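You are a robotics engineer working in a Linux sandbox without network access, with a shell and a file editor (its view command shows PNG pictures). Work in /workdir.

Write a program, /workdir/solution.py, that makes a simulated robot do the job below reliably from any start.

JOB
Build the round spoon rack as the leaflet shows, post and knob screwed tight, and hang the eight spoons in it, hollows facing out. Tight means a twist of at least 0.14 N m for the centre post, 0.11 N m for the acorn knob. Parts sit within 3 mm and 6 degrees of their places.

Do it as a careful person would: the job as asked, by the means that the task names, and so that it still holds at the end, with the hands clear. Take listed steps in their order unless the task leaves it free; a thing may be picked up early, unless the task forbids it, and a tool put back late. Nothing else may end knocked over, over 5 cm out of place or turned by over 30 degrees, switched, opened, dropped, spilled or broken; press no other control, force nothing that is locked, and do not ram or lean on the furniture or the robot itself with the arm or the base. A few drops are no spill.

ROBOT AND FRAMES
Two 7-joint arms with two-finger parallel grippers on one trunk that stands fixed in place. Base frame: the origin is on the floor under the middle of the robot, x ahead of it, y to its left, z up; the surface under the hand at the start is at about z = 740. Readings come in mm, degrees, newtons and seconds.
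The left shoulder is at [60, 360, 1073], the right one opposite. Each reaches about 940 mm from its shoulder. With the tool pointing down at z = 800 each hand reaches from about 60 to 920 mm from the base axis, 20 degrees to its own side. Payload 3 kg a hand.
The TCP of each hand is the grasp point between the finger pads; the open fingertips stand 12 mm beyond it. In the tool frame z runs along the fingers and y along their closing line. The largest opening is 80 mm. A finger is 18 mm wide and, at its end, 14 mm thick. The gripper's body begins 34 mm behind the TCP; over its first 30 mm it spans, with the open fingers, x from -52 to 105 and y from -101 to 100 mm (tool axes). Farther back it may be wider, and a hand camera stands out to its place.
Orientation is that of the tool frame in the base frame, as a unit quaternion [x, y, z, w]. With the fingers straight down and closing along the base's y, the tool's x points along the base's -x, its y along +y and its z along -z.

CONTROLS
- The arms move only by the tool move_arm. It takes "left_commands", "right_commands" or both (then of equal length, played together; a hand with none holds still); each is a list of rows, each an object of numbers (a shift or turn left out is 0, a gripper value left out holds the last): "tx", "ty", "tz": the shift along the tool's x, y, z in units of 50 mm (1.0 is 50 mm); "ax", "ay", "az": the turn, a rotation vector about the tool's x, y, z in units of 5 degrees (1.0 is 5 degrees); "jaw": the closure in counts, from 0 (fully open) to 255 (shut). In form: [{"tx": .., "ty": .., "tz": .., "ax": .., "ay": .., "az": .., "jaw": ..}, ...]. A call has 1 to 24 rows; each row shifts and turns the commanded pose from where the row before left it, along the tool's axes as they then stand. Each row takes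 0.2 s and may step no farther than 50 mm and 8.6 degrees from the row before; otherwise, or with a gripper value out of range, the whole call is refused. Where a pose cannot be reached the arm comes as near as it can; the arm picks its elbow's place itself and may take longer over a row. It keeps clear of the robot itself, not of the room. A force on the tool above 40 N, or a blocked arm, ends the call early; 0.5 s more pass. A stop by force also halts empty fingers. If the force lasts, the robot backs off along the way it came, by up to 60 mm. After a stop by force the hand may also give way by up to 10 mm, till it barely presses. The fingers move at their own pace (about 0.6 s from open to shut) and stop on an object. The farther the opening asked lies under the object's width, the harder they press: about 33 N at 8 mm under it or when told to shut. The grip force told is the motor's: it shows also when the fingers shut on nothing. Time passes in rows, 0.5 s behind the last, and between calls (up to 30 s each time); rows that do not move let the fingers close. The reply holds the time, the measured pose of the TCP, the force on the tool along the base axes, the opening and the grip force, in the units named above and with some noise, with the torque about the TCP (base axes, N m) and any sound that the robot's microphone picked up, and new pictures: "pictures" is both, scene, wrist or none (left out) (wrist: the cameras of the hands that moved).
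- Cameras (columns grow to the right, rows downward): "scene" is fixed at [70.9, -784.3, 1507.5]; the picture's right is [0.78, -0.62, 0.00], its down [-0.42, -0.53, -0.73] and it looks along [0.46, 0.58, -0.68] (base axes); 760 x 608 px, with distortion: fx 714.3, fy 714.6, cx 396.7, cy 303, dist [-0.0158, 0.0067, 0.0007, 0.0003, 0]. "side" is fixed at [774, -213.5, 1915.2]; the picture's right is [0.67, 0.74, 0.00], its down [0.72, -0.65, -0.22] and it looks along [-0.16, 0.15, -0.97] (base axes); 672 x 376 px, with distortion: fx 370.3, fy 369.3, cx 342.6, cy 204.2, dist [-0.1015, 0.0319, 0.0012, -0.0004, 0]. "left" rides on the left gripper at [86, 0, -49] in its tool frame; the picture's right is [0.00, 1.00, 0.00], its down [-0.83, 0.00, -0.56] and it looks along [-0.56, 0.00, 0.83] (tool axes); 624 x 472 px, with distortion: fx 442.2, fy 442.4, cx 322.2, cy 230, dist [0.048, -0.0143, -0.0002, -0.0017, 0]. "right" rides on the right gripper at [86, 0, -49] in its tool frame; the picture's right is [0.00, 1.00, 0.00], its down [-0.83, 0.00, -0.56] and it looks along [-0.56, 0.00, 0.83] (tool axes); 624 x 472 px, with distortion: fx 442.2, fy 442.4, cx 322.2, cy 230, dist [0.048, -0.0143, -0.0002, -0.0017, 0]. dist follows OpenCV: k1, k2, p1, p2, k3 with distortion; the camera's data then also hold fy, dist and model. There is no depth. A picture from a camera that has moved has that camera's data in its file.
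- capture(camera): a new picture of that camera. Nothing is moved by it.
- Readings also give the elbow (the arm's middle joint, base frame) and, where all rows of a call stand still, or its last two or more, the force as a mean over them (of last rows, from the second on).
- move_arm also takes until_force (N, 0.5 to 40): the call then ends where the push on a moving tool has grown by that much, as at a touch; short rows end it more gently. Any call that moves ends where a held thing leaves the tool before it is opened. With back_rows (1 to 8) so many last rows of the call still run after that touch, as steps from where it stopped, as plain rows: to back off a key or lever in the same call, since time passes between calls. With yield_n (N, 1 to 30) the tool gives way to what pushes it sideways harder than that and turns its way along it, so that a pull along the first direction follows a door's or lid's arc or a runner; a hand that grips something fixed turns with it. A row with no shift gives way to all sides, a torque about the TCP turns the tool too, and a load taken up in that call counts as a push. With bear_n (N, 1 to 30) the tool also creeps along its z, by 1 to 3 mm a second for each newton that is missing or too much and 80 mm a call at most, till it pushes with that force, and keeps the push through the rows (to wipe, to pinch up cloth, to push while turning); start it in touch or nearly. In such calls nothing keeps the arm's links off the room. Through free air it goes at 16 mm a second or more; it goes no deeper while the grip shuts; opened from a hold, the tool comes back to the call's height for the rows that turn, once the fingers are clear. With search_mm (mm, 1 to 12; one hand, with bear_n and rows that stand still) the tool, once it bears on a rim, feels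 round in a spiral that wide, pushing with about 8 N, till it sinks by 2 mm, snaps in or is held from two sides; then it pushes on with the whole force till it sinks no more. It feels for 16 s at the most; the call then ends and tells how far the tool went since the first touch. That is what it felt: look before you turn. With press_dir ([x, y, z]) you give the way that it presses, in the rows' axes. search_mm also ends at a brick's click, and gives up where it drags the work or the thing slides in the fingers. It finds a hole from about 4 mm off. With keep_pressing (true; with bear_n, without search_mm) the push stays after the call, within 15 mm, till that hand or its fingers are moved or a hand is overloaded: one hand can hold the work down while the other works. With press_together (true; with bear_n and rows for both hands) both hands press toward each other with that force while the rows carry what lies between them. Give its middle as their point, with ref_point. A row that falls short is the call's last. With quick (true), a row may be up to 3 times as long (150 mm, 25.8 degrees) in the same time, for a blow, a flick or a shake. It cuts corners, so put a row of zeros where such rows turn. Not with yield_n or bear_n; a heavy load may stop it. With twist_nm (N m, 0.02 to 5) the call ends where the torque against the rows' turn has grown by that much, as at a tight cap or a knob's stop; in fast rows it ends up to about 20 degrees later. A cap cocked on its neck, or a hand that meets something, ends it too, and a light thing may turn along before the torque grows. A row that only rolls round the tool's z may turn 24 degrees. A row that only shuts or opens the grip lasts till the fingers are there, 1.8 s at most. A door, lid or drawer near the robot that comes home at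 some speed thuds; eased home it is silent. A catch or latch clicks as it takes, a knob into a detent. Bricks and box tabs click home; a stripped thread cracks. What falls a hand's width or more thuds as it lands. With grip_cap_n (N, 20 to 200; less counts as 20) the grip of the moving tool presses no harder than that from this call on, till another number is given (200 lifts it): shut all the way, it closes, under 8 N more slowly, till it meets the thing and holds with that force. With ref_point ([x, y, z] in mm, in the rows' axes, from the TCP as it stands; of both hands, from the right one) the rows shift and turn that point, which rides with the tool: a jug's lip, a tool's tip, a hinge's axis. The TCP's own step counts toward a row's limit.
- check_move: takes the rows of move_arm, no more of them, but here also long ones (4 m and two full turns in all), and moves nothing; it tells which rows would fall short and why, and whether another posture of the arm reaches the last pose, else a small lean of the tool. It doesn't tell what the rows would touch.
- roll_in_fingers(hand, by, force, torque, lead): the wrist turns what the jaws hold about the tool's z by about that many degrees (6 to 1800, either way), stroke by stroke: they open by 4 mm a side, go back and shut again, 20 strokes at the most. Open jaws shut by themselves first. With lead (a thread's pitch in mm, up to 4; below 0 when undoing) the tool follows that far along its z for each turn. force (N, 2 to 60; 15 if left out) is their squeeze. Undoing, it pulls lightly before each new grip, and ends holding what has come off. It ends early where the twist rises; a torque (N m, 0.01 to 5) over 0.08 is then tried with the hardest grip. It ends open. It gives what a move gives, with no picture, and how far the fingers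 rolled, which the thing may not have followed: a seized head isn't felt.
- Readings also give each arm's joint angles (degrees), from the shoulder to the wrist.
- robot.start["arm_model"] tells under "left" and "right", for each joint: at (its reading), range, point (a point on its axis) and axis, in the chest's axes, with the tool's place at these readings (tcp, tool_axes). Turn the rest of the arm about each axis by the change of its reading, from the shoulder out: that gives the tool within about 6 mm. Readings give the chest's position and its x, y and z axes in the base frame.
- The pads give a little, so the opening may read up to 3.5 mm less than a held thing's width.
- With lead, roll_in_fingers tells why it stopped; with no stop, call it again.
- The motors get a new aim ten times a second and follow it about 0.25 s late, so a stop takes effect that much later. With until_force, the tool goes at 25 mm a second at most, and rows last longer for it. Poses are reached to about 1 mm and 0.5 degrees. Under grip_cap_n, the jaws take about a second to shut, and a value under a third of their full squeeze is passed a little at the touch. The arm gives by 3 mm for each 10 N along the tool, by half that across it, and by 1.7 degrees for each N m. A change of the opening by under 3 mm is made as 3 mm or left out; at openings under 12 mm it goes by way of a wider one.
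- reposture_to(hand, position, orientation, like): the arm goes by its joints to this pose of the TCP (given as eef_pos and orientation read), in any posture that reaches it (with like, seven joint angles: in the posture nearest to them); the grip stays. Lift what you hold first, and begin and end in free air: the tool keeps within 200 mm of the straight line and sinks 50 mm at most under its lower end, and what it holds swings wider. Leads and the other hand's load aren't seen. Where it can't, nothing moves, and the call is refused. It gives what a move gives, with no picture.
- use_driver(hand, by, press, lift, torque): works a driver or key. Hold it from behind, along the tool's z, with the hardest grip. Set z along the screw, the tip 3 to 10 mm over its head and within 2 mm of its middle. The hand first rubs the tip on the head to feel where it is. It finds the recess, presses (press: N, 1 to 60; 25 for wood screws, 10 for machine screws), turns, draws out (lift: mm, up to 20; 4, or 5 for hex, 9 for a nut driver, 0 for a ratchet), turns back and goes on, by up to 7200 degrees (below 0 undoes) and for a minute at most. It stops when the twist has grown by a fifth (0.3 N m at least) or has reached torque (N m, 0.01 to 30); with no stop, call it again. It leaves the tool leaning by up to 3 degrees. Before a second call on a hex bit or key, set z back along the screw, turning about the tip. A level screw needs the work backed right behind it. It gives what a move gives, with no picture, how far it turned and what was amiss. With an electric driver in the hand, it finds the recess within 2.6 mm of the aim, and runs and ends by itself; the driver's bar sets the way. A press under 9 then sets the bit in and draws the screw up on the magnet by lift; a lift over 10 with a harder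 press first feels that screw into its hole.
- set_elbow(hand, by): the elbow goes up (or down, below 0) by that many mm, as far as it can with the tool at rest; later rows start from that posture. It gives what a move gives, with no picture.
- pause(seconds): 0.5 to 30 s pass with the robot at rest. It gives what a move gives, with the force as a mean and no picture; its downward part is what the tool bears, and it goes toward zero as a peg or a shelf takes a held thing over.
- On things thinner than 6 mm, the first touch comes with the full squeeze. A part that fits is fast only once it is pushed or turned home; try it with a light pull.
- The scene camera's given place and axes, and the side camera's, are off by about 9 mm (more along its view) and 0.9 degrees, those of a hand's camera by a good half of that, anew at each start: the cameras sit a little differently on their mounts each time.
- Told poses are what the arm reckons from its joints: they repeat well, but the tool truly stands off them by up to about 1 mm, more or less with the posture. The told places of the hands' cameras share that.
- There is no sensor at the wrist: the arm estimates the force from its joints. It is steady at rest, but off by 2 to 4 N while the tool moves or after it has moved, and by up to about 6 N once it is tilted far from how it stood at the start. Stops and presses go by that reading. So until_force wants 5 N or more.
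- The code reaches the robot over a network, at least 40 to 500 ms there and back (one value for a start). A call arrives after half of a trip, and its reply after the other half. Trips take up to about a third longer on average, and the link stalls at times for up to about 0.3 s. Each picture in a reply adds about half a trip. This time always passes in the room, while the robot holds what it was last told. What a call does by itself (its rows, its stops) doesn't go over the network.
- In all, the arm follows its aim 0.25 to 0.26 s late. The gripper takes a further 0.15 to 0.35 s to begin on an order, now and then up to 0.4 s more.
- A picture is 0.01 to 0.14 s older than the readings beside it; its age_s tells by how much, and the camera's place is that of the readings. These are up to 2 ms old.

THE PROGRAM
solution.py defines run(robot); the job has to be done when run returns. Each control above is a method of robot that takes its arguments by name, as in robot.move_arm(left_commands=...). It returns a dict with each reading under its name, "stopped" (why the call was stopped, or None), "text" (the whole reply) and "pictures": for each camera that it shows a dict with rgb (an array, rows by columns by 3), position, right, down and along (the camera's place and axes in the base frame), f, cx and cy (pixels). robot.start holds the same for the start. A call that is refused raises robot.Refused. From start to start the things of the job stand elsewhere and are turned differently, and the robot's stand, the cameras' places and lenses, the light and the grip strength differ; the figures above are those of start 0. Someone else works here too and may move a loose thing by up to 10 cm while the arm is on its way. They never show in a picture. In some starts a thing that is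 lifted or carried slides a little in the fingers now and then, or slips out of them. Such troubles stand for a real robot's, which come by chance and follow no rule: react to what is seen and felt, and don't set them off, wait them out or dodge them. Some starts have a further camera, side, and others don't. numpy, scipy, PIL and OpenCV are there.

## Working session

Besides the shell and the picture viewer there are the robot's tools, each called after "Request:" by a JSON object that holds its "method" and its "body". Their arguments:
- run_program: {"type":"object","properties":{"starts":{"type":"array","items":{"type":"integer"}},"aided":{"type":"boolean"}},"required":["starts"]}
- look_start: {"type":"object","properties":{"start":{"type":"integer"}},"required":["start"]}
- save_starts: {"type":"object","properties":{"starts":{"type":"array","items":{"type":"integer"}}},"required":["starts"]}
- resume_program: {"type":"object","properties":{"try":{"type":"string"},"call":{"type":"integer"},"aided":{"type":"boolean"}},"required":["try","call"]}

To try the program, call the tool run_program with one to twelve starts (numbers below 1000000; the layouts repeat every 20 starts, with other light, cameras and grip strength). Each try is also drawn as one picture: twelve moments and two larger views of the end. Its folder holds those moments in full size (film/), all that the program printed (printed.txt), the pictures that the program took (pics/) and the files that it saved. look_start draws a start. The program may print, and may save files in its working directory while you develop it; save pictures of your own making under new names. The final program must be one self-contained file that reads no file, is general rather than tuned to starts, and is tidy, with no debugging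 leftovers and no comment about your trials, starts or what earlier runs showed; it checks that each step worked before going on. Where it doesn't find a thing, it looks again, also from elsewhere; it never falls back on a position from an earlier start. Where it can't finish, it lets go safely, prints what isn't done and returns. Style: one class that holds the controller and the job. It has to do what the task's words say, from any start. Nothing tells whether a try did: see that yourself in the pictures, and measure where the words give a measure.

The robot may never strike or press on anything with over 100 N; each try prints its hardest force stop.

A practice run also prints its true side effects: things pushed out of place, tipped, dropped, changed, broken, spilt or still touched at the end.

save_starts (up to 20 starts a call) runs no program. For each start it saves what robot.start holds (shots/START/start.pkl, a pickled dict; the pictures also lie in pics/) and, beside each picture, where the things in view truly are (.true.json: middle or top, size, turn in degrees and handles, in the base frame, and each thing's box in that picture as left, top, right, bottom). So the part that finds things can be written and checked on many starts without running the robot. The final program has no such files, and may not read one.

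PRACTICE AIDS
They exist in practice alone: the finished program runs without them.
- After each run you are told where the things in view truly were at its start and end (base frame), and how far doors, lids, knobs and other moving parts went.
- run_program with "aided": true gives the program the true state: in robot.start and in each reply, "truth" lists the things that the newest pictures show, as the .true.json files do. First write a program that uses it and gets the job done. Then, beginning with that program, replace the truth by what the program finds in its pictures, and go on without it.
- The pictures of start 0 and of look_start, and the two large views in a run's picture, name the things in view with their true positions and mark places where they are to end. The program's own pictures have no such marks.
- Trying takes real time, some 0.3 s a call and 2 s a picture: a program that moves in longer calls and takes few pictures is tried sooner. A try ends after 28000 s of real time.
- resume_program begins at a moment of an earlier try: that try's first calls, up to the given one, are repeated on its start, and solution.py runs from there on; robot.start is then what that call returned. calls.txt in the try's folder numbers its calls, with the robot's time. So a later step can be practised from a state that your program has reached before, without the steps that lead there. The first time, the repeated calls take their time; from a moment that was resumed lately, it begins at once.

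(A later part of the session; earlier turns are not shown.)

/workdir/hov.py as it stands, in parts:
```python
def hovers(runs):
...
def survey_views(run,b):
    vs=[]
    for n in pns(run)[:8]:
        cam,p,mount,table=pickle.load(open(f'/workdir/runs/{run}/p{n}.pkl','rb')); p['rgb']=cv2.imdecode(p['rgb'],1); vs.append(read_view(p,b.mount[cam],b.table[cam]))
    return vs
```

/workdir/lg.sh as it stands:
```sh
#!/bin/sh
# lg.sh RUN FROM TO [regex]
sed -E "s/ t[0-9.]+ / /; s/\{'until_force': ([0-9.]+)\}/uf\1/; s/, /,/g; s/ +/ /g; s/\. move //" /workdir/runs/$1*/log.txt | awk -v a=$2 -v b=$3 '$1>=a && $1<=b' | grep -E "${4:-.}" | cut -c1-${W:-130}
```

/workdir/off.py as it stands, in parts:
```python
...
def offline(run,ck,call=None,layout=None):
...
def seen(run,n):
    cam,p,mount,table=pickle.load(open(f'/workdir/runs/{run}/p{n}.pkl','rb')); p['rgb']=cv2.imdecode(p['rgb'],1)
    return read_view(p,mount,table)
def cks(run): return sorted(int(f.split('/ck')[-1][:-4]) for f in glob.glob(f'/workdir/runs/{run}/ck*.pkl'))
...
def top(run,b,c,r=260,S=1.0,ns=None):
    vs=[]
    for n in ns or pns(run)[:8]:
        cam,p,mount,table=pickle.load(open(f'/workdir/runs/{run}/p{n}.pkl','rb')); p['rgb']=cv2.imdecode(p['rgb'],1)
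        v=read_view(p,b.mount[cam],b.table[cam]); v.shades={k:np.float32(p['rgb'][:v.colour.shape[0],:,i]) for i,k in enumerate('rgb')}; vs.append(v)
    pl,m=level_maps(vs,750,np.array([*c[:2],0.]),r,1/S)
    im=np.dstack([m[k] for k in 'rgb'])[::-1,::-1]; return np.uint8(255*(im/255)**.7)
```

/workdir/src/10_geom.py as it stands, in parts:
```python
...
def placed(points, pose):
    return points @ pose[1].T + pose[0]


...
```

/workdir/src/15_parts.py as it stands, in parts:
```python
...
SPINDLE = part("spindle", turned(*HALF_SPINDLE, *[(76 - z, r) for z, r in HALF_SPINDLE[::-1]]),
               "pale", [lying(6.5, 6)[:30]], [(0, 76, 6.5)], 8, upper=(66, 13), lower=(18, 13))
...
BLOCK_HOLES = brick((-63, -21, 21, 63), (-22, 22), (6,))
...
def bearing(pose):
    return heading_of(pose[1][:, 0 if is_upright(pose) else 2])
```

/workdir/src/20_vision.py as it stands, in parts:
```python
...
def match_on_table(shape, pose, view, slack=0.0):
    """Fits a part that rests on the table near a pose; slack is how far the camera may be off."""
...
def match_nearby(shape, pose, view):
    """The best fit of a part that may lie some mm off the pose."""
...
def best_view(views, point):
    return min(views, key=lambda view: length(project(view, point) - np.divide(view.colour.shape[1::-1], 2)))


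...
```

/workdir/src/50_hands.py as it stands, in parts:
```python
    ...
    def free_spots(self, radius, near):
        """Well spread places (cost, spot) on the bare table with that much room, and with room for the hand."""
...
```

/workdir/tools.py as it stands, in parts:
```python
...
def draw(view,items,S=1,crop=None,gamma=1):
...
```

```bash
cd /workdir && W=170 ./lg.sh 038_start53 40 110 '> |< |! |REF' | grep -v "lower\|home_in\|close_on" | head -40; python3 - <<'E'
exec(open('tools.py').read()); exec(open('off.py').read())
from PIL import Image
ims=[]
for run,c in (('038_start53',None),):
    b=offline(run,cks(run)[-1]); print({k:[(np.round(p[0]),round(float(bearing(p)))) for p in v] for k,v in b.loose.items() if k in('knob','post','block','foot')})
    ims.append(top(run,b,(500,-100),300,1.2))
Image.fromarray(np.hstack(ims)).save('v/a.png')
E
```

```text
 47 < calibrate spoon = {mount=[-4.09,-2.01,-7.56,-0.4,0.11,-0.58] met=72 share=1.00}
 47 > take_stock (view4,view6,view8,view10,view14,view16,view18,view20)
 47 < attempt = True
 47 > attempt mount_wheel
 47 > mount_wheel
 47 > make_room
 47 > upend knob
 47 > fetch knob
 47 > pick knob
 47 > grasp left knob ([452.9,-313.5,756.0],<x34.3 z[-46.9,-32.0,-8.0]>) ((0.00,<x34.3 z[0.0,0.0,-57.3]>),(2.40,<x34.3 z[6.7,-9.8,-56.0]>),(2.40,<x34.3 z[-6.7,9.8,-56.0]>
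 48 ! grasp OutOfReach the left hand finds no way to [ 450. -315. 758.]
 48 < pick = False
 48 > bring_near knob (([452.9,-313.5,756.0],<x34.3 z[-46.9,-32.0,-8.0]>))
 48 > grasp left knob ([452.9,-313.5,756.0],<x34.3 z[-46.9,-32.0,-8.0]>) ((0.00,<x34.3 z[0.0,0.0,-57.3]>),(2.40,<x34.3 z[6.7,-9.8,-56.0]>),(2.40,<x34.3 z[-6.7,9.8,-56.0]>
 49 ! grasp OutOfReach the left hand finds no way to [ 450. -315. 758.]
 50 > grasp right knob ([452.9,-313.5,756.0],<x34.3 z[-46.9,-32.0,-8.0]>) ((0.00,<x34.3 z[0.0,0.0,-57.3]>),(2.40,<x34.3 z[6.7,-9.8,-56.0]>),(2.40,<x34.3 z[-6.7,9.8,-56.0]
 61 > set_down right
 61 > put_down right [480.0,60.0,740.0] ((1.50,754.55,<x60.0 z[-28.4,-49.1,-8.0]>),(1.00,754.55,<x90.0 z[0.0,-56.7,-8.0]>),(0.50,754.55,<x120.0 z[28.4,-49.1,-8.0]>),(0.00
 65 > let_go right 60 spare=20
 67 > pick knob
 69 > grasp left knob ([518.8,-326.1,754.6],<x150.0 z[49.1,-28.4,-8.0]>) ((0.00,<x150.0 z[0.0,0.0,-57.3]>),(2.40,<x150.0 z[6.0,10.3,-56.0]>),(2.40,<x150.0 z[-6.0,-10.3,-5
 70 ! grasp OutOfReach the left hand finds no way to [ 521. -328. 757.]
 70 < pick = False
 70 ! fetch OutOfReach no hand can get at the knob
 70 ! upend OutOfReach no hand can get at the knob
 70 ! make_room OutOfReach no hand can get at the knob
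 70 ! mount_wheel OutOfReach no hand can get at the knob
 70 > back_off
 70 < attempt = False
 70 > attempt mount_wheel
 70 > mount_wheel
 70 > make_room
 70 > upend knob
 70 > fetch knob
 70 > pick knob
 70 > grasp left knob ([518.8,-326.1,754.6],<x150.0 z[49.1,-28.4,-8.0]>) ((0.00,<x150.0 z[0.0,0.0,-57.3]>),(2.40,<x150.0 z[6.0,10.3,-56.0]>),(2.40,<x150.0 z[-6.0,-10.3,-5
 71 ! grasp OutOfReach the left hand finds no way to [ 521. -328. 757.]
 71 < pick = False
 71 > bring_near knob (([518.8,-326.1,754.6],<x150.0 z[49.1,-28.4,-8.0]>))
 71 > grasp left knob ([518.8,-326.1,754.6],<x150.0 z[49.1,-28.4,-8.0]>) ((0.00,<x150.0 z[0.0,0.0,-57.3]>),(2.40,<x150.0 z[6.0,10.3,-56.0]>),(2.40,<x150.0 z[-6.0,-10.3,-5
{'foot': [(array([591.,   2., 740.]), 0)], 'block': [(array([ 422., -178.,  740.]), 81)], 'post': [(array([462.,  94., 754.]), -165)], 'knob': [(array([ 519., -326.,  754.]), -30)]}
```

View /workdir/v/a.png

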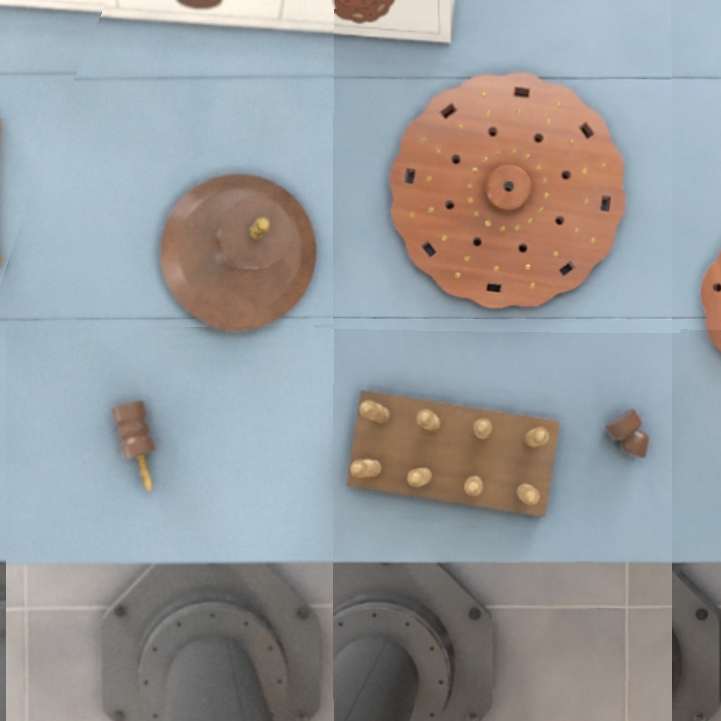

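```bash
cd /workdir && W=200 ./lg.sh 038_start58 100 140 '> |< |! |REF' | grep -v "lower\|home_in\|close_on" | head -24; python3 - <<'E'
exec(open('tools.py').read()); exec(open('off.py').read())
from PIL import Image
ims=[]
for run,c in (('038_start58',None),):
    b=offline(run,cks(run)[-1]); print({k:[(np.round(p[0]),round(float(bearing(p)))) for p in v] for k,v in b.loose.items() if k in('knob','post','block','foot')})
    im=np.ascontiguousarray(top(run,b,(600,0),700,.7))[220:-220]
    for c,s in b.free_spots(82,np.array([480,60,740.])): print(round(c,1),s); cv2.circle(im,(int((700-s[1])*.7),int((1300-s[0])*.7)-220),5,(255,0,0),2)
    ims.append(im)
Image.fromarray(np.hstack(ims)).save('v/a.png')
E
```

```text
 101 > set_down right
 101 > put_down right [436.0,-100.0,740.0] ((1.50,740.00,<x45.0 z[0.0,-0.0,57.3]>),(1.00,740.00,<x90.0 z[0.0,-0.0,57.3]>),(0.50,740.00,<x135.0 z[0.0,0.0,57.3]>),(0.00,740.00,<x180.0 z[0.0,0.0,57.3]>),
 106 > let_go right 82.00 spare=20
 108 > bring_near spoon (([561.0,277.2,757.5],<x148.8 z[57.3,-2.3,0.0]>),([558.6,219.2,757.5],<x148.9 z[57.3,-2.2,0.0]>))
 110 > grasp left spoon ([561.0,277.2,757.5],<x148.8 z[57.3,-2.3,0.0]>) ((0.00,<x177.7 z[0.0,0.0,-57.3]>),(2.40,<x177.7 z[0.5,11.9,-56.0]>),(2.40,<x177.7 z[-0.5,-11.9,-56.0]>),(2.50,<x177.7 z[-14.8,0.
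 121 > set_down left
 121 > put_down left [480.0,60.0,740.0] ((1.50,751.00,<x31.1 z[-28.6,-49.6,0.0]>),(1.00,751.00,<x61.1 z[-0.0,-57.3,0.0]>),(0.50,751.00,<x91.1 z[28.7,-49.6,0.0]>),(0.00,751.00,<x121.1 z[49.6,-28.7,0.0]
 125 > let_go left 60 spare=20
 127 > bring_near spoon (([558.6,219.2,757.5],<x148.9 z[57.3,-2.2,0.0]>))
 127 > grasp left spoon ([558.6,219.2,757.5],<x148.9 z[57.3,-2.2,0.0]>) ((0.00,<x177.8 z[0.0,0.0,-57.3]>),(2.40,<x177.8 z[0.5,11.9,-56.0]>),(2.40,<x177.8 z[-0.5,-11.9,-56.0]>),(2.50,<x177.8 z[-14.8,0.
 137 > set_down left
 137 > put_down left [480.0,60.0,740.0] ((1.50,751.00,<x31.1 z[-28.6,-49.6,0.0]>),(1.00,751.00,<x61.1 z[-0.0,-57.3,0.0]>),(0.50,751.00,<x91.1 z[28.6,-49.6,0.0]>),(0.00,751.00,<x121.1 z[49.6,-28.6,0.0]
 137 ! put_down OutOfReach the left hand finds no way to [ 804. -341. 753.]
 137 ! set_down OutOfReach the left hand finds no way to [ 804. -341. 753.]
 137 ! bring_near OutOfReach the left hand finds no way to [ 804. -341. 753.]
 137 ! make_room OutOfReach the left hand finds no way to [ 804. -341. 753.]
 137 ! mount_wheel OutOfReach the left hand finds no way to [ 804. -341. 753.]
 137 > back_off
 138 < attempt = False
 138 > attempt mount_wheel
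 138 > mount_wheel
 138 > make_room
 138 > upend knob
 138 > upend post
{'foot': [(array([618.,  73., 740.]), 0)], 'block': [(array([ 438., -132.,  740.]), 91)], 'post': [(array([ 656., -324.,  740.]), 180)], 'knob': [(array([ 548., -300.,  740.]), 180)]}
3.5 [ 800. -348.  740.]
3.6 [ 848. -336.  740.]
3.6 [ 776. -396.  740.]
3.6 [ 620. -468.  740.]
3.7 [ 668. -468.  740.]
3.7 [ 728. -444.  740.]
3.8 [ 836. -384.  740.]
3.9 [ 776. -444.  740.]
3.9 [ 596. -516.  740.]
4.0 [ 644. -516.  740.]
4.0 [ 716. -492.  740.]
4.0 [ 824. -432.  740.]
```

View /workdir/v/a.png

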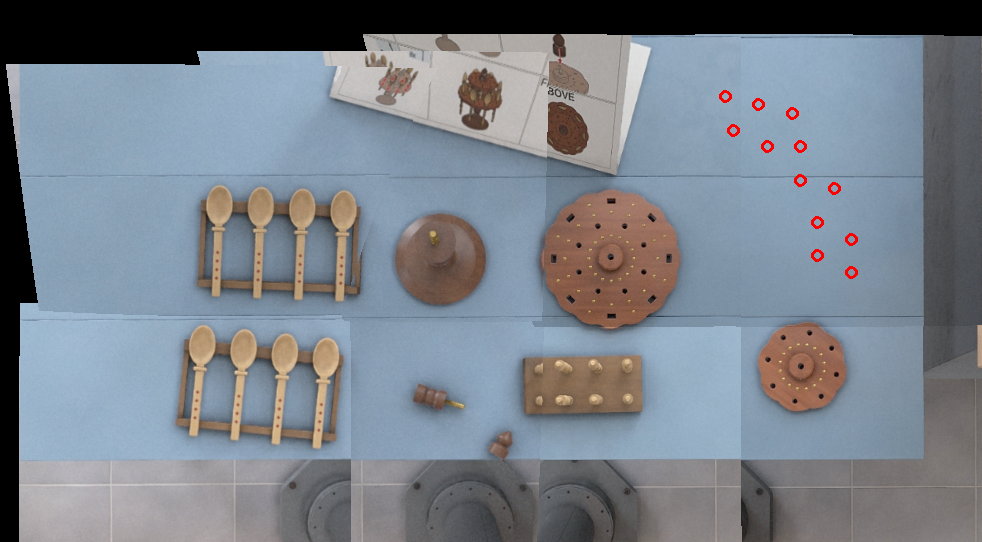

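```bash
cd /workdir && for s in 56 57 69; do echo == $s; grep -n "! .*slipped" runs/038_start$s/log.txt | awk '{print $2}' | uniq | while read n; do W=150 ./lg.sh 038_start$s $((n-4)) $n | grep -v '!' | tail -7; echo; done; done
```

```text
== 56
 281 r [396.1,-415.8,812.6] F[-0.1,-2.0,-1.1] Tz0.0 w12.0 q[0,4,-9,166,4,10,10] 
 282 r [395.5,-416.7,841.9] F[-0.8,-0.6,-0.4] Tz-0.2 w12.0 q[0,-4,-10,167,-2,17,14] 
 283 r [396.4,-416.0,917.1] F[-1.8,-1.4,0.6] Tz-0.3 w12.0 q[-2,-20,-9,166,-5,34,17] 
 283 < pick = True
 283 > come_over ((9.00,([605.1,-130.9,867.0],<x-39.2 z[0.0,0.0,57.3]>),-16.67),(8.25,([605.1,-130.9,867.0],<x-39.2 z[0.0,0.0,57.3]>),-1.67),(7.50,([6
 284 . repo r [559.9,-268.5,987.5] F[-1.3,0.8,-0.2] Tz-0.18 w0.0 q[16,-1,-6,132,-2,48,-82] STOP stopped (right hand): the held thing left the tool; th
 284 > back_off

== 57
 82 l [328.7,20.3,762.1] F[-0.8,-0.4,-0.4] Tz-0.08 w45.1 q[29,25,19,140,-10,28,-153] uf14 
 82 < home_in = [329.2,20.4,756.5]
 83 l [329.0,20.3,756.3] F[0.6,-1.3,-0.7] Tz0.03 w45.1 q[29,26,19,140,-11,27,-153] uf10 
 83 > close_on left post ([334.1,17.2,754.0],<x150.1 z[-49.7,28.6,0.0]>) 6 28 1.50
 84 l [329.0,20.3,756.4] F[0.8,-1.3,-0.9] Tz0.03 w26.9 q[29,26,19,140,-11,27,-153] 
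 85 l [328.8,20.5,786.8] F[1.2,-1.1,-1.8] Tz-0.17 w0.0 q[27,21,22,141,-8,31,-154] STOP stopped in row 3 (left hand): the held thing left the tool; the
 85 > back_off


== 69
 375 r [367.4,-413.4,812.2] F[-0.7,-1.1,1.4] Tz0.11 w12.0 q[-6,2,-3,165,6,23,7] 
 376 r [367.3,-413.2,842.6] F[-0.7,-1.0,-0.4] Tz0.03 w12.0 q[-7,-5,-4,166,4,30,9] 
 377 r [367.2,-413.2,917.2] F[-2.2,-0.7,0.3] Tz-0.01 w12.0 q[-10,-20,-1,164,3,46,10] 
 377 < pick = True
 377 > come_over ((9.00,([521.0,-226.3,867.0],<x-39.4 z[0.0,0.0,57.3]>),-151.88),(8.25,([521.0,-226.3,867.0],<x-39.4 z[0.0,0.0,57.3]>),-136.88),(7.50,
 378 . repo r [426.6,-373.6,947.7] F[-0.5,2.2,0.7] Tz-0.07 w0.0 q[-7,-15,4,154,4,51,15] STOP stopped (right hand): the held thing left the tool; the c
 378 > back_off
bash: !: arithmetic syntax error: operand expected (error token is "!")
```

```bash
cd /workdir && for s in 56 57 59 61 66 69; do echo == $s; W=140 ./lg.sh 038_start$s 0 2000 '! ' | awk '!s[$1]++'; done
```

```text
== 56
 78 ! grasp OutOfReach the left hand finds no way to [ 353. -148. 756.]
 89 ! close_on Trouble the left hand missed the post
 91 ! grasp OutOfReach the left hand finds no way to [ 354. -148. 756.]
 97 ! grasp Trouble the post is not where it was
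 284 ! come_over Trouble the spindle slipped out of the right hand
 306 ! grasp OutOfReach the left hand finds no way to [ 616. -220. 754.]
 333 ! grasp OutOfReach the left hand finds no way to [ 616. -220. 754.]
 361 ! grasp OutOfReach the left hand finds no way to [ 616. -220. 754.]
 389 ! grasp OutOfReach the left hand finds no way to [ 616. -220. 754.]
 417 ! grasp OutOfReach the left hand finds no way to [ 616. -220. 754.]
 443 ! grasp OutOfReach the left hand finds no way to [ 616. -220. 754.]
 468 ! grasp OutOfReach the left hand finds no way to [ 616. -220. 754.]
 495 ! grasp OutOfReach the left hand finds no way to [ 616. -220. 754.]
 496 ! grasp OutOfReach the left hand finds no way to [ 616. -220. 754.]
 497 ! grasp OutOfReach the right hand finds no way to [ 616. -220. 754.]
 498 ! grasp OutOfReach the left hand finds no way to [ 630. -206. 754.]
 499 ! grasp OutOfReach the right hand finds no way to [ 630. -206. 754.]
 500 ! grasp OutOfReach the left hand finds no way to [ 616. -220. 754.]
 501 ! grasp OutOfReach the left hand finds no way to [ 616. -220. 754.]
 502 ! grasp OutOfReach the right hand finds no way to [ 616. -220. 754.]
 503 ! grasp OutOfReach the left hand finds no way to [ 630. -206. 754.]
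 504 ! grasp OutOfReach the right hand finds no way to [ 630. -206. 754.]
 505 ! grasp OutOfReach the left hand finds no way to [ 616. -220. 754.]
 506 ! grasp OutOfReach the left hand finds no way to [ 616. -220. 754.]
 507 ! grasp OutOfReach the right hand finds no way to [ 616. -220. 754.]
 508 ! grasp OutOfReach the left hand finds no way to [ 630. -206. 754.]
 509 ! grasp OutOfReach the right hand finds no way to [ 630. -206. 754.]
 510 ! grasp OutOfReach the left hand finds no way to [ 616. -220. 754.]
 511 ! grasp OutOfReach the left hand finds no way to [ 616. -220. 754.]
 512 ! grasp OutOfReach the right hand finds no way to [ 616. -220. 754.]
 513 ! grasp OutOfReach the left hand finds no way to [ 630. -206. 754.]
 514 ! grasp OutOfReach the right hand finds no way to [ 630. -206. 754.]
 515 ! grasp OutOfReach the left hand finds no way to [ 616. -220. 754.]
 516 ! grasp OutOfReach the left hand finds no way to [ 616. -220. 754.]
 517 ! grasp OutOfReach the right hand finds no way to [ 616. -220. 754.]
 518 ! grasp OutOfReach the left hand finds no way to [ 630. -206. 754.]
 519 ! grasp OutOfReach the right hand finds no way to [ 630. -206. 754.]
 520 ! grasp OutOfReach the left hand finds no way to [ 616. -220. 754.]
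 521 ! grasp OutOfReach the left hand finds no way to [ 616. -220. 754.]
 522 ! grasp OutOfReach the right hand finds no way to [ 616. -220. 754.]
 523 ! grasp OutOfReach the left hand finds no way to [ 630. -206. 754.]
 524 ! grasp OutOfReach the right hand finds no way to [ 630. -206. 754.]
== 57
 85 ! grasp Trouble the post slipped out of the left hand
 288 ! home_in Trouble the left hand met something on its way down
 307 ! home_in Trouble the right hand met something on its way down
 317 ! hand_over Trouble the right hand met something on its way down
 858 ! close_on Trouble the right hand missed the spoon
 868 ! hand_over Trouble the right hand missed the spoon
1105 ! lower Trouble the spoon slipped out of the right hand
1141 ! present OutOfReach the hands find no place to pass the spoon
1142 ! present OutOfReach the hands find no place to pass the spoon
== 59
 330 ! grasp Trouble the spindle is not where it was
 336 ! grasp Trouble the spindle is not where it was
 367 ! grasp Trouble the spindle is not where it was
 396 ! grasp Trouble the spindle is not where it was
 402 ! grasp Trouble the spindle is not where it was
== 61
 45 ! grasp OutOfReach the left hand finds no way to [ 327. -153. 758.]
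 833 ! hand_over OutOfReach the right hand finds no way to [437. 201. 977.]
 836 ! hand_over OutOfReach the right hand finds no way to [438. 203. 976.]
 947 ! hand_over OutOfReach the right hand finds no way to [434. 199. 979.]
== 66
 973 ! hand_over OutOfReach the right hand finds no way to [534. 94. 980.]
1055 ! hand_over OutOfReach the right hand finds no way to [537. -1. 977.]
== 69
 378 ! come_over Trouble the spindle slipped out of the right hand
 400 ! grasp OutOfReach the left hand finds no way to [ 452. -381. 754.]
 427 ! grasp OutOfReach the left hand finds no way to [ 452. -381. 754.]
 461 ! grasp OutOfReach the left hand finds no way to [ 452. -381. 754.]
 462 ! grasp OutOfReach the left hand finds no way to [ 452. -381. 754.]
 482 ! grasp OutOfReach the left hand finds no way to [ 315. -142. 754.]
 483 ! grasp OutOfReach the left hand finds no way to [ 315. -142. 754.]
 502 ! grasp OutOfReach the left hand finds no way to [ 315. -142. 754.]
 503 ! grasp OutOfReach the left hand finds no way to [ 315. -142. 754.]
```

```bash
cd /workdir && W=170 ./lg.sh 038_start57 283 318 | grep -v "^ *[0-9]* > \(lower\|back\)\|wall" | head -50; W=170 ./lg.sh 038_start57 850 858;  W=200 ./lg.sh 038_start57 1098 1106
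```

```text
 283 . repo l [482.5,410.7,1011.8] F[1.5,1.1,-1.2] Tz-0.18 w24.1 q[-2,-17,-4,146,-7,50,0] 
 284 . repo l [467.0,199.6,838.4] F[2.1,1.6,-0.3] Tz-0.08 w24.1 q[11,9,9,149,-5,22,25] 
 286 l [465.1,204.8,808.3] F[1.4,0.6,0.0] Tz0.11 w24.1 q[12,14,8,149,-7,17,26] 
 286 > home_in left [0.0,0.0,0.0] [465.4,205.4,753.5] <x179.3 z[0.0,0.0,-57.3]> (14,6)
 287 l [465.3,205.4,767.5] F[0.2,0.3,0.2] Tz-0.04 w24.1 q[16,22,4,148,-8,11,26] uf14 
 288 l [465.3,205.2,767.5] F[1.1,-0.3,-0.2] Tz0.01 w24.1 q[15,22,4,148,-8,11,26] uf14 STOP stopped in row 3 (left hand): the force on the tool changed by as much as was a
 288 ! home_in Trouble the left hand met something on its way down
 288 ! grasp Trouble the left hand met something on its way down
 288 ! pick Trouble the left hand met something on its way down
 288 ! fetch Trouble the left hand met something on its way down
 288 ! mount_spindle Trouble the left hand met something on its way down
 289 l [465.0,205.1,837.3] F[1.9,0.6,-2.2] Tz-0.06 w24.1 q[13,9,8,150,-4,21,23] 
 289 < attempt = False
 289 > attempt mount_spindle
 289 > mount_spindle
 289 > fetch spindle
 289 > pick spindle
 289 > grasp left spindle ([478.8,200.0,746.5],<x-0.7 z[57.3,-0.7,0.0]>) ((0.00,<x179.3 z[0.0,0.0,-57.3]>),(2.40,<x179.3 z[0.1,11.9,-56.0]>),(2.40,<x179.3 z[-0.1,-11.9,-5
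 290 l [465.1,205.0,837.2] F[1.8,0.4,-2.1] Tz-0.06 w24.1 q[13,9,8,150,-4,21,23] 
 291 . repo l [496.8,200.2,838.4] F[1.3,0.5,-1.8] Tz0.1 w24.1 q[12,12,7,144,-4,24,22] 
 293 l [495.8,204.5,808.1] F[0.1,0.3,-1.5] Tz-0.11 w24.1 q[13,17,6,144,-6,19,23] 
 293 > home_in left [0.0,0.0,0.0] [496.1,204.4,753.5] <x179.3 z[0.0,0.0,-57.3]> (14,6)
 294 l [496.1,204.1,767.8] F[1.7,0.7,-1.7] Tz0.07 w24.1 q[14,24,4,142,-8,14,24] uf14 
 295 l [496.2,205.0,759.6] F[1.7,0.5,-0.9] Tz0.0 w24.1 q[14,26,4,142,-8,13,25] uf14 
 295 < home_in = [496.0,204.2,753.5]
 296 l [496.0,203.5,753.7] F[1.6,0.7,-1.4] Tz-0.11 w24.1 q[15,26,3,142,-8,12,25] uf10 
 296 > close_on left spindle ([478.1,204.7,746.5],<x-0.7 z[57.3,-0.7,0.0]>) 18 13 1.50
 297 l [496.0,203.6,753.7] F[1.6,0.7,-1.4] Tz-0.11 w10.8 q[15,26,3,142,-8,12,25] 
 298 l [496.1,204.1,784.1] F[1.5,0.7,-2.3] Tz-0.14 w10.8 q[14,21,5,143,-7,16,24] 
 299 l [495.5,203.9,858.5] F[0.8,0.4,0.0] Tz-0.02 w10.8 q[12,9,7,145,-3,26,21] 
 299 < pick = True
 299 > hand_over
 300 r [330.1,-560.1,1150.4] F[-0.8,1.0,0.6] Tz0.14 w32.5 q[-13,-43,-18,144,-12,78,-24] 
 300 > present
 301 . repo l [430.4,186.2,832.5] F[2.3,0.9,-2.2] Tz-0.05 w10.8 q[8,13,8,143,38,47,-46] 
 302 . repo l [443.8,103.5,876.4] F[0.9,2.8,-3.1] Tz0.1 w10.8 q[5,17,8,140,80,68,-115] 
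 303 . repo l [502.3,100.1,915.0] F[2.0,1.8,-2.5] Tz-0.1 w10.8 q[3,21,6,141,107,83,-164] 
 303 < present = -80
 304 . repo r [547.5,-315.9,1136.2] F[-1.2,-1.4,0.4] Tz0.17 w32.5 q[10,-13,-1,123,-10,69,-37] 
 305 . repo r [503.0,94.1,1023.0] F[-0.6,-0.3,0.8] Tz0.1 w32.5 q[29,18,18,102,-7,61,-50] 
 306 r [503.2,93.1,993.0] F[-0.6,0.5,1.4] Tz0.08 w32.5 q[29,20,18,105,-8,57,-50] 
 306 > home_in right [0.0,0.0,0.0] [503.5,93.0,963.1] <x-80.0 z[0.1,-0.0,-57.3]> (10,0)
 307 r [503.5,93.7,984.8] F[-1.0,-0.2,2.1] Tz0.1 w32.5 q[29,20,18,105,-8,55,-50] uf14 STOP stopped in row 5 (right hand): the force on the tool changed by as much as was 
 307 ! home_in Trouble the right hand met something on its way down
 308 r [503.2,93.1,1065.3] F[0.2,-1.0,-1.4] Tz-0.05 w32.5 q[28,16,19,100,-6,65,-51] 
 309 . repo r [544.5,-319.3,1150.4] F[-0.5,1.5,0.1] Tz0.08 w32.5 q[8,-13,0,122,-8,72,-39] 
 310 . repo r [329.6,-560.2,1150.0] F[1.0,0.4,0.3] Tz-0.01 w32.5 q[-18,-42,-15,144,-10,78,-27] 
 310 > set_down left
 310 > put_down left [480.0,60.0,740.0] ((1.50,746.50,<x-120.0 z[-28.6,-49.6,0.0]>),(1.00,746.50,<x-90.0 z[0.0,-57.3,0.0]>),(0.50,746.50,<x-60.0 z[28.7,-49.6,0.0]>),(0.00
 311 . repo l [468.6,159.3,897.5] F[1.9,3.5,-2.5] Tz0.05 w10.8 q[4,13,1,141,78,71,-124] 
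 850 . repo l [436.3,99.8,914.9] F[2.7,1.1,-3.3] Tz0.14 w9.8 q[-12,34,22,121,55,95,-152] 
 850 < present = -130
 851 > see_load left view851
 851 < see_load = {pose=([432.6,95.8,832.7],<x49.8 z[-1.6,-2.5,57.2]>) marks=2 outline=0.68 worth=0.83}
 852 . repo r [516.2,-301.0,1125.6] F[-0.4,-1.8,0.1] Tz0.12 w56.3 q[8,-18,2,131,-7,66,-101] 
 853 . repo r [426.4,87.2,1038.0] F[0.9,-2.4,0.4] Tz0.04 w56.3 q[32,6,19,117,-2,54,-178] 
 854 r [427.4,88.9,1008.4] F[-1.1,-0.2,2.3] Tz0.12 w56.3 q[32,8,19,119,-3,50,-177] 
 854 > home_in right [0.0,0.0,0.0] [428.9,90.1,966.0] <x49.8 z[1.6,2.5,-57.2]> (10,0)
 855 r [429.1,90.4,976.1] F[-0.7,-0.2,2.1] Tz0.18 w56.3 q[32,11,19,120,-4,46,-176] uf14 
 856 r [429.0,90.4,965.7] F[0.2,-1.3,2.1] Tz0.29 w56.3 q[32,12,18,121,-5,45,-176] uf14 
 856 < home_in = [428.7,89.6,966.0]
 856 > close_on right spoon ([432.6,95.8,832.7],<x49.8 z[-1.6,-2.5,57.2]>) 133.50 36
 857 r [428.9,90.4,965.9] F[0.2,-1.1,1.9] Tz0.29 w0.0 q[32,12,18,121,-5,45,-176] 
 858 r [428.9,90.4,965.9] F[0.2,-1.3,2.0] Tz0.3 w50.0 q[32,12,18,121,-5,45,-176] 
 858 ! close_on Trouble the right hand missed the spoon
1098 . repo r [540.8,-41.6,1239.5] F[-0.6,0.7,-0.9] Tz-0.05 w33.2 q[14,4,22,89,-5,88,-124] 
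1099 . repo r [517.1,-213.6,1051.1] F[0.0,0.4,0.6] Tz0.04 w33.2 q[19,-10,-1,133,0,57,-82] 
1099 < come_over = 2
1099 > fit_in ([-0.0,-82.0,-80.0],<x-90.0 z[0.0,0.0,57.3]>) 0 92.00 8
1100 r [509.7,-168.6,1029.2] F[-0.1,-0.8,0.4] Tz0.01 w33.2 q[21,-7,2,134,0,54,-77] 
1100 > check_rack
1101 < check_rack = view1101
1101 > see_load right view1101
1101 < see_load = {pose=([507.5,-165.3,893.7],<x-72.2 z[0.3,-1.3,57.3]>) marks=4 outline=0.86 worth=1.26}
1101 > insert ([508.9,-167.5,785.0],<x-81.4 z[0.0,0.0,57.3]>) 0 92.00 8 [0.0,0.0,0.0]
1101 > home_in right [-3.7,2.0,135.5] [508.9,-167.5,877.0] <x-89.5 z[0.2,-1.4,-57.3]> (11,7,3)
1102 r [510.4,-167.5,1023.2] F[-0.8,-0.5,1.9] Tz0.07 w33.2 q[21,-6,3,133,-1,54,-66] uf14 
1103 r [511.2,-168.1,1019.6] F[0.7,-0.1,1.2] Tz0.06 w33.2 q[20,-6,3,133,-1,53,-66] uf14 
1104 r [511.1,-168.1,1015.5] F[-0.3,-1.1,2.2] Tz0.14 w33.2 q[20,-6,3,134,-1,52,-66] uf14 
1104 < home_in = [510.4,-167.5,1012.5]
1104 > lower right [510.4,-167.5,920.5] 8
1105 r [510.6,-167.9,1007.4] F[-0.9,-1.0,0.3] Tz0.1 w0.0 q[20,-5,3,134,-1,51,-66] uf8 STOP stopped in row 4 (right hand): the force on the tool changed by as much as was asked; the commanded pose now 
1105 ! lower Trouble the spoon slipped out of the right hand
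1105 ! insert Trouble the spoon slipped out of the right hand
1105 ! fit_in Trouble the spoon slipped out of the right hand
1105 ! hang_spoon Trouble the spoon slipped out of the right hand
1105 > back_off
1106 r [510.7,-167.8,1007.7] F[-0.8,-0.7,0.2] Tz0.04 w11.9 q[20,-5,3,134,-1,51,-66] ['heard: thud']
1106 < attempt = False
1106 wall 2965 cpu 227 {'reposture_to': 739,'capture': 160,'move_arm': 1612}
1106 > attempt hang_spoon
1106 > hang_spoon
1106 > fetch spoon
1106 > pick spoon
1106 > search spoon right anywhere=True
```

```bash
cd /workdir && W=150 ./lg.sh 038_start57 200 283 '> grasp|> search|take_stock|! ' ; W=150 ./lg.sh 038_start59 240 440 '> grasp|> search|take_stock|! ' ; python3 - <<'E'
exec(open('tools.py').read()); exec(open('off.py').read())
from PIL import Image
for run in ('038_start57','038_start59'):
  for ck in cks(run)[1:6]:
    b=offline(run,ck); print(run,ck,[(np.round(p[0]).tolist()) for p in b.loose['spindle']], b.loose['block'][0][0] if b.loose['block'] else None)
E
```

```text
 281 > grasp left spindle ([449.1,199.8,746.5],<x0.1 z[57.3,0.1,0.0]>) ((0.00,<x-179.9 z[0.0,0.0,-57.3]>),(2.40,<x-179.9 z[-0.0,11.9,-56.0]>),(2.40,<x
 251 > grasp right spindle ([478.8,-295.1,746.0],<x0.0 z[0.0,0.0,57.3]>) ((0.25,<x-157.5 z[0.0,0.0,-57.3]>),(3.58,<x-157.5 z[-9.2,-3.8,-56.4]>),(3.58,
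 275 > grasp right spindle ([476.8,-253.1,746.0],<x0.0 z[0.0,0.0,57.3]>) ((0.25,<x-157.5 z[0.0,0.0,-57.3]>),(3.58,<x-157.5 z[-9.2,-3.8,-56.4]>),(3.58,
 299 > grasp right spindle ([475.5,-211.4,746.0],<x0.0 z[0.0,0.0,57.3]>) ((0.25,<x-157.5 z[0.0,0.0,-57.3]>),(3.58,<x-157.5 z[-9.2,-3.8,-56.4]>),(3.58,
 323 > grasp right spindle ([435.8,-338.5,746.0],<x0.0 z[0.0,0.0,57.3]>) ((0.25,<x-157.5 z[0.0,0.0,-57.3]>),(3.58,<x-157.5 z[-9.2,-3.8,-56.4]>),(3.58,
 328 > search spindle right [435.8,-338.5,784.0]
 330 ! grasp Trouble the spindle is not where it was
 330 ! pick Trouble the spindle is not where it was
 330 ! fetch Trouble the spindle is not where it was
 330 ! mount_spindle Trouble the spindle is not where it was
 330 > grasp right spindle ([437.0,-338.4,746.0],<x0.0 z[0.0,0.0,57.3]>) ((0.25,<x-157.5 z[0.0,0.0,-57.3]>),(3.58,<x-157.5 z[-9.2,-3.8,-56.4]>),(3.58,
 334 > search spindle right [437.0,-338.4,784.0]
 336 ! grasp Trouble the spindle is not where it was
 336 ! pick Trouble the spindle is not where it was
 336 ! fetch Trouble the spindle is not where it was
 336 ! mount_spindle Trouble the spindle is not where it was
 336 > grasp right spindle ([437.3,-338.5,746.0],<x0.0 z[0.0,0.0,57.3]>) ((0.25,<x-157.5 z[0.0,0.0,-57.3]>),(3.58,<x-157.5 z[-9.2,-3.8,-56.4]>),(3.58,
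 360 > grasp right spindle ([436.2,-296.5,746.0],<x0.0 z[0.0,0.0,57.3]>) ((0.25,<x-157.5 z[0.0,0.0,-57.3]>),(3.58,<x-157.5 z[-9.2,-3.8,-56.4]>),(3.58,
 365 > search spindle right [436.2,-296.5,784.0]
 367 ! grasp Trouble the spindle is not where it was
 367 ! pick Trouble the spindle is not where it was
 367 ! fetch Trouble the spindle is not where it was
 367 ! mount_spindle Trouble the spindle is not where it was
 367 > grasp right spindle ([435.5,-296.7,746.0],<x0.0 z[0.0,0.0,57.3]>) ((0.25,<x-157.5 z[0.0,0.0,-57.3]>),(3.58,<x-157.5 z[-9.2,-3.8,-56.4]>),(3.58,
 389 > grasp right spindle ([434.2,-254.6,746.0],<x0.0 z[0.0,0.0,57.3]>) ((0.25,<x-157.5 z[0.0,0.0,-57.3]>),(3.58,<x-157.5 z[-9.2,-3.8,-56.4]>),(3.58,
 394 > search spindle right [434.2,-254.6,784.0]
 396 ! grasp Trouble the spindle is not where it was
 396 ! pick Trouble the spindle is not where it was
 396 ! fetch Trouble the spindle is not where it was
 396 ! mount_spindle Trouble the spindle is not where it was
 396 > grasp right spindle ([433.6,-254.8,746.0],<x0.0 z[0.0,0.0,57.3]>) ((0.25,<x-157.5 z[0.0,0.0,-57.3]>),(3.58,<x-157.5 z[-9.2,-3.8,-56.4]>),(3.58,
 400 > search spindle right [433.6,-254.8,784.0]
 402 ! grasp Trouble the spindle is not where it was
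 402 ! pick Trouble the spindle is not where it was
 402 ! fetch Trouble the spindle is not where it was
 402 ! mount_spindle Trouble the spindle is not where it was
 402 > grasp right spindle ([433.3,-254.6,746.0],<x0.0 z[0.0,0.0,57.3]>) ((0.25,<x-157.5 z[0.0,0.0,-57.3]>),(3.58,<x-157.5 z[-9.2,-3.8,-56.4]>),(3.58,
 425 > grasp right spindle ([432.1,-212.6,746.0],<x0.0 z[0.0,0.0,57.3]>) ((0.25,<x-157.5 z[0.0,0.0,-57.3]>),(3.58,<x-157.5 z[-9.2,-3.8,-56.4]>),(3.58,
038_start57 44 [[282.0, -176.0, 746.0], [326.0, -179.0, 746.0], [279.0, -218.0, 746.0], [276.0, -259.0, 746.0], [323.0, -221.0, 746.0], [272.0, -301.0, 746.0], [450.0, 199.0, 746.0], [479.0, 199.0, 746.0]] [ 298.99 -239.87  740.  ]
038_start57 86 [[282.0, -176.0, 746.0], [326.0, -179.0, 746.0], [279.0, -218.0, 746.0], [276.0, -259.0, 746.0], [323.0, -221.0, 746.0], [272.0, -301.0, 746.0], [450.0, 199.0, 746.0], [479.0, 199.0, 746.0]] [ 298.99 -239.87  740.  ]
038_start57 183 [[282.0, -176.0, 746.0], [325.0, -179.0, 746.0], [279.0, -218.0, 746.0], [276.0, -260.0, 746.0], [322.0, -221.0, 746.0], [272.0, -302.0, 746.0], [479.0, 200.0, 746.0], [449.0, 200.0, 746.0]] [ 298.89 -240.18  740.  ]
038_start57 210 [[282.0, -176.0, 746.0], [325.0, -179.0, 746.0], [279.0, -218.0, 746.0], [276.0, -260.0, 746.0], [322.0, -221.0, 746.0], [272.0, -302.0, 746.0], [479.0, 200.0, 746.0], [449.0, 200.0, 746.0]] [ 298.89 -240.18  740.  ]
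038_start57 279 [[282.0, -176.0, 746.0], [325.0, -179.0, 746.0], [279.0, -218.0, 746.0], [276.0, -260.0, 746.0], [322.0, -221.0, 746.0], [272.0, -302.0, 746.0], [479.0, 200.0, 746.0], [449.0, 200.0, 746.0]] [ 298.89 -240.18  740.  ]
038_start59 46 [[431.0, -213.0, 746.0], [476.0, -211.0, 746.0], [434.0, -297.0, 746.0], [433.0, -255.0, 746.0], [436.0, -338.0, 746.0], [477.0, -253.0, 746.0], [480.0, -337.0, 746.0], [479.0, -295.0, 746.0]] [ 455.39 -274.43  740.  ]
038_start59 130 [[431.0, -213.0, 746.0], [476.0, -211.0, 746.0], [434.0, -297.0, 746.0], [433.0, -255.0, 746.0], [436.0, -338.0, 746.0], [477.0, -253.0, 746.0], [480.0, -337.0, 746.0], [479.0, -295.0, 746.0]] [ 455.39 -274.43  740.  ]
038_start59 158 [[431.0, -213.0, 746.0], [476.0, -211.0, 746.0], [434.0, -297.0, 746.0], [433.0, -255.0, 746.0], [436.0, -338.0, 746.0], [477.0, -253.0, 746.0], [480.0, -337.0, 746.0], [479.0, -295.0, 746.0]] [ 455.39 -274.43  740.  ]
038_start59 228 [[431.0, -213.0, 746.0], [476.0, -211.0, 746.0], [434.0, -297.0, 746.0], [433.0, -255.0, 746.0], [436.0, -338.0, 746.0], [477.0, -253.0, 746.0], [480.0, -337.0, 746.0], [479.0, -295.0, 746.0]] [ 455.39 -274.43  740.  ]
038_start59 251 [[431.0, -213.0, 746.0], [476.0, -211.0, 746.0], [434.0, -297.0, 746.0], [433.0, -255.0, 746.0], [436.0, -338.0, 746.0], [477.0, -253.0, 746.0], [479.0, -295.0, 746.0]] [ 455.39 -274.43  740.  ]
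```

```bash
cd /workdir && cat hov.py; sed -n 1,200p tools.py | head -60
```

```text
def hovers(runs):
    out=[]
    for run in runs:
        L=open(f'/workdir/runs/{run}/log.txt').read().split('\n'); P=pns(run)
        for i,g in enumerate(L):
            if '> grasp' not in g: continue
            name=g.split()[4]; ng=int(g.split()[0])
            j=next((k for k in range(i+1,len(L)) if re.search(r'> home_in|! grasp|> search',L[k])),None)
            if j is None or 'OutOfReach' in L[j]: continue
            m=re.search(r'\((\[.*?\]),<x(\S+) z(\[.*?\])>',g); p=np.array(eval(m[1])); z=unit(np.array(eval(m[3])))
            x=toward(float(m[2]))+[0,0,-.1]
            if name=='spoon': x=Z*(1 if p[2]<764 else -1)
            x=unit(np.cross(np.cross(z,x),z)); pose=(p,np.array([x,np.cross(z,x),z]).T)
            ns=[k for k in P if ng<k<=int(L[j].split()[0])]
            if ns: out.append((run,ns[0],name,pose))
    return out
def survey_views(run,b):
    vs=[]
    for n in pns(run)[:8]:
        cam,p,mount,table=pickle.load(open(f'/workdir/runs/{run}/p{n}.pkl','rb')); p['rgb']=cv2.imdecode(p['rgb'],1); vs.append(read_view(p,b.mount[cam],b.table[cam]))
    return vs
import json,glob,pickle,sys,os,time
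from PIL import Image
for f in ('00_head','10_geom','15_parts','20_vision'): exec(open(f'/workdir/src/{f}.py').read())
np.set_printoptions(precision=2,suppress=True,linewidth=200)
def pic(f):
    f=f.replace('.png','').replace('.json','')
    d={k:np.array(v) if isinstance(v,list) else v for k,v in json.load(open(f+'.json')).items()}; d['rgb']=np.array(Image.open(f+'.png').convert('RGB')); d['file']=f; return d
def pics(run,cam='*'):
    fs=sorted(glob.glob(f'/workdir/runs/{run}/pics/*_{cam}.png'),key=lambda f:int(os.path.basename(f).split('_')[0]))
    return [pic(f) for f in fs if f.endswith(('left.png','right.png')) and not os.path.basename(f).startswith('000')]
def grid(ims,cols,out='/workdir/v/a.png',sc=1):
    ims=[np.clip(i,0,255).astype(np.uint8) for i in ims]; ims=[np.dstack([i]*3) if i.ndim==2 else i for i in ims]
    h=max(i.shape[0] for i in ims); w=max(i.shape[1] for i in ims); rows=-(-len(ims)//cols)
    M=np.zeros((rows*h,cols*w,3),np.uint8)
    for k,i in enumerate(ims): M[k//cols*h:k//cols*h+i.shape[0],k%cols*w:k%cols*w+i.shape[1]]=i
    Image.fromarray(cv2.resize(M,None,fx=sc,fy=sc,interpolation=cv2.INTER_AREA if sc<1 else cv2.INTER_CUBIC)).save(out)
def draw(view,items,S=1,crop=None,gamma=1):
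    im=cv2.resize(np.clip(255*(view.picture['rgb']/255.)**gamma,0,255).astype(np.uint8),None,fx=S,fy=S,interpolation=cv2.INTER_CUBIC)
    for shape,pose in items:
        _,px,_=outline(shape,pose,view)
        for p in px: cv2.circle(im,tuple(((p*S+(S-1)/2)*16).astype(int)),8 if S<3 else 16,(0,255,0),-1,cv2.LINE_AA,4)
        for p in project(view,placed(shape.marks,pose)):
            if abs(p).max()<3000: cv2.circle(im,tuple(((p*S+(S-1)/2)*16).astype(int)),16,(0,255,255),-1,cv2.LINE_AA,4)
    if crop is not None:
        c=np.concatenate([outline(sh,po,view)[1] for sh,po in items]); 
        if len(c):
            lo=np.maximum(0,(c.min(0)-crop)*S).astype(int); hi=((c.max(0)+crop)*S).astype(int); im=im[lo[1]:hi[1],lo[0]:hi[0]]
    return im
D0={'right':np.r_[2.02,-1.39,15.85,0.116,-0.984,0.32],'left':np.r_[2.69,-1.22,6.38,-0.3,-0.29,0.31]}
def pk(run,name):
    d=pickle.load(open(f'/workdir/runs/{run}_start0/{name}.pkl','rb')); return d
def V0(run,name,hand='right'):
    d=pk(run,name); return read_view(d,D0[hand],TC[hand])
TC={'right':table_colour([pk('003','k0'),pk('003','p0')]),'left':table_colour([pk('017','a0')])}
def rect(view,origin,u,v,ur,vr,S=5,step=10):
    us=np.arange(ur[0],ur[1],1/S); vs=np.arange(vr[1],vr[0],-1/S)
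    P=origin+us[None,:,None]*u+vs[:,None,None]*v
    im=sample(view.picture['rgb'],project(view,P)).copy(); im=np.uint8(255*(im/255.)**.7)
    for a in range(int(np.ceil(ur[0]/step))*step,ur[1],step):
        x=int((a-ur[0])*S); im[::3,x]=(0,255,255); cv2.putText(im,str(a),(x+1,10),0,.35,(255,255,0),1)
    for a in range(int(np.ceil(vr[0]/step))*step,vr[1],step):
        y=min(int((vr[1]-a)*S),len(im)-1); im[y,::3]=(0,255,255); cv2.putText(im,str(a),(1,y-1),0,.35,(255,255,0),1)
    return im
```

```bash
cd /workdir && cat > t.py <<'E'
exec(open('tools.py').read()); exec(open('off.py').read()); exec(open('hov.py').read())
ims=[]
for run,n,name,pose in hovers(['038_start59']):
    if name=='spindle' and 290<n<370:
        v=seen(run,n); m=match_nearby(SPINDLE,pose,v); print(n,round(m.outline,2),m.pose[0]-pose[0])
        ims.append(cv2.resize(draw(v,[(SPINDLE,m.pose)],2,60,.7),(300,400)))
run='038_start57'; b=offline(run,44); vs=survey_views(run,b)
bl=b.loose['block'][0]
for h in placed(BLOCK_HOLES,bl):
    v=best_view(vs,h+38*Z); m=match_on_table(SPINDLE,(h,np.eye(3)),v); print(h,round(m.outline,2),m.pose[0]-h)
v=best_view(vs,bl[0]); ims.append(cv2.resize(draw(v,[(SPINDLE,(h,np.eye(3))) for h in placed(BLOCK_HOLES,bl)],3,20,.7),(600,400)))
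print(len(b.loose['spoon']))
for p in b.loose['spindle'][-2:]:
    v=best_view(vs,p[0]); m=match_on_table(SPINDLE,p,v); print(round(m.outline,2)); ims.append(cv2.resize(draw(v,[(SPINDLE,p)],3,50,.7),(300,400)))
a=np.hstack(ims[:4]); c=np.hstack(ims[-3:]); Image.fromarray(np.vstack([a,c])).save('v/a.png')
E
python3 t.py
```

```text
303 0.76 [-0.29  0.5   0.  ]
327 0.44 [ 2.4  -0.66  0.  ]
333 0.42 [ 1.51 -1.03  0.  ]
339 0.56 [-0.24 -0.43  0.  ]
364 0.3 [-0.65 -0.29  0.  ]
[ 316.08 -304.37  746.  ] 0.47 [ 0.39 -0.37  0.  ]
[ 272.21 -300.99  746.  ] 0.6 [ 0.22 -0.32  0.  ]
[ 319.31 -262.49  746.  ] 0.39 [ 0.79 -0.82  0.  ]
[ 275.44 -259.12  746.  ] 0.79 [ 0.29 -0.3   0.  ]
[ 322.53 -220.62  746.  ] 0.62 [ 0.12 -0.47  0.  ]
[ 278.66 -217.24  746.  ] 0.85 [ 0.07 -0.47  0.  ]
[ 325.76 -178.74  746.  ] 0.92 [ 0.16 -0.49  0.  ]
[ 281.89 -175.36  746.  ] 0.96 [ 0.02 -0.49  0.  ]
8
0.55
0.51
```

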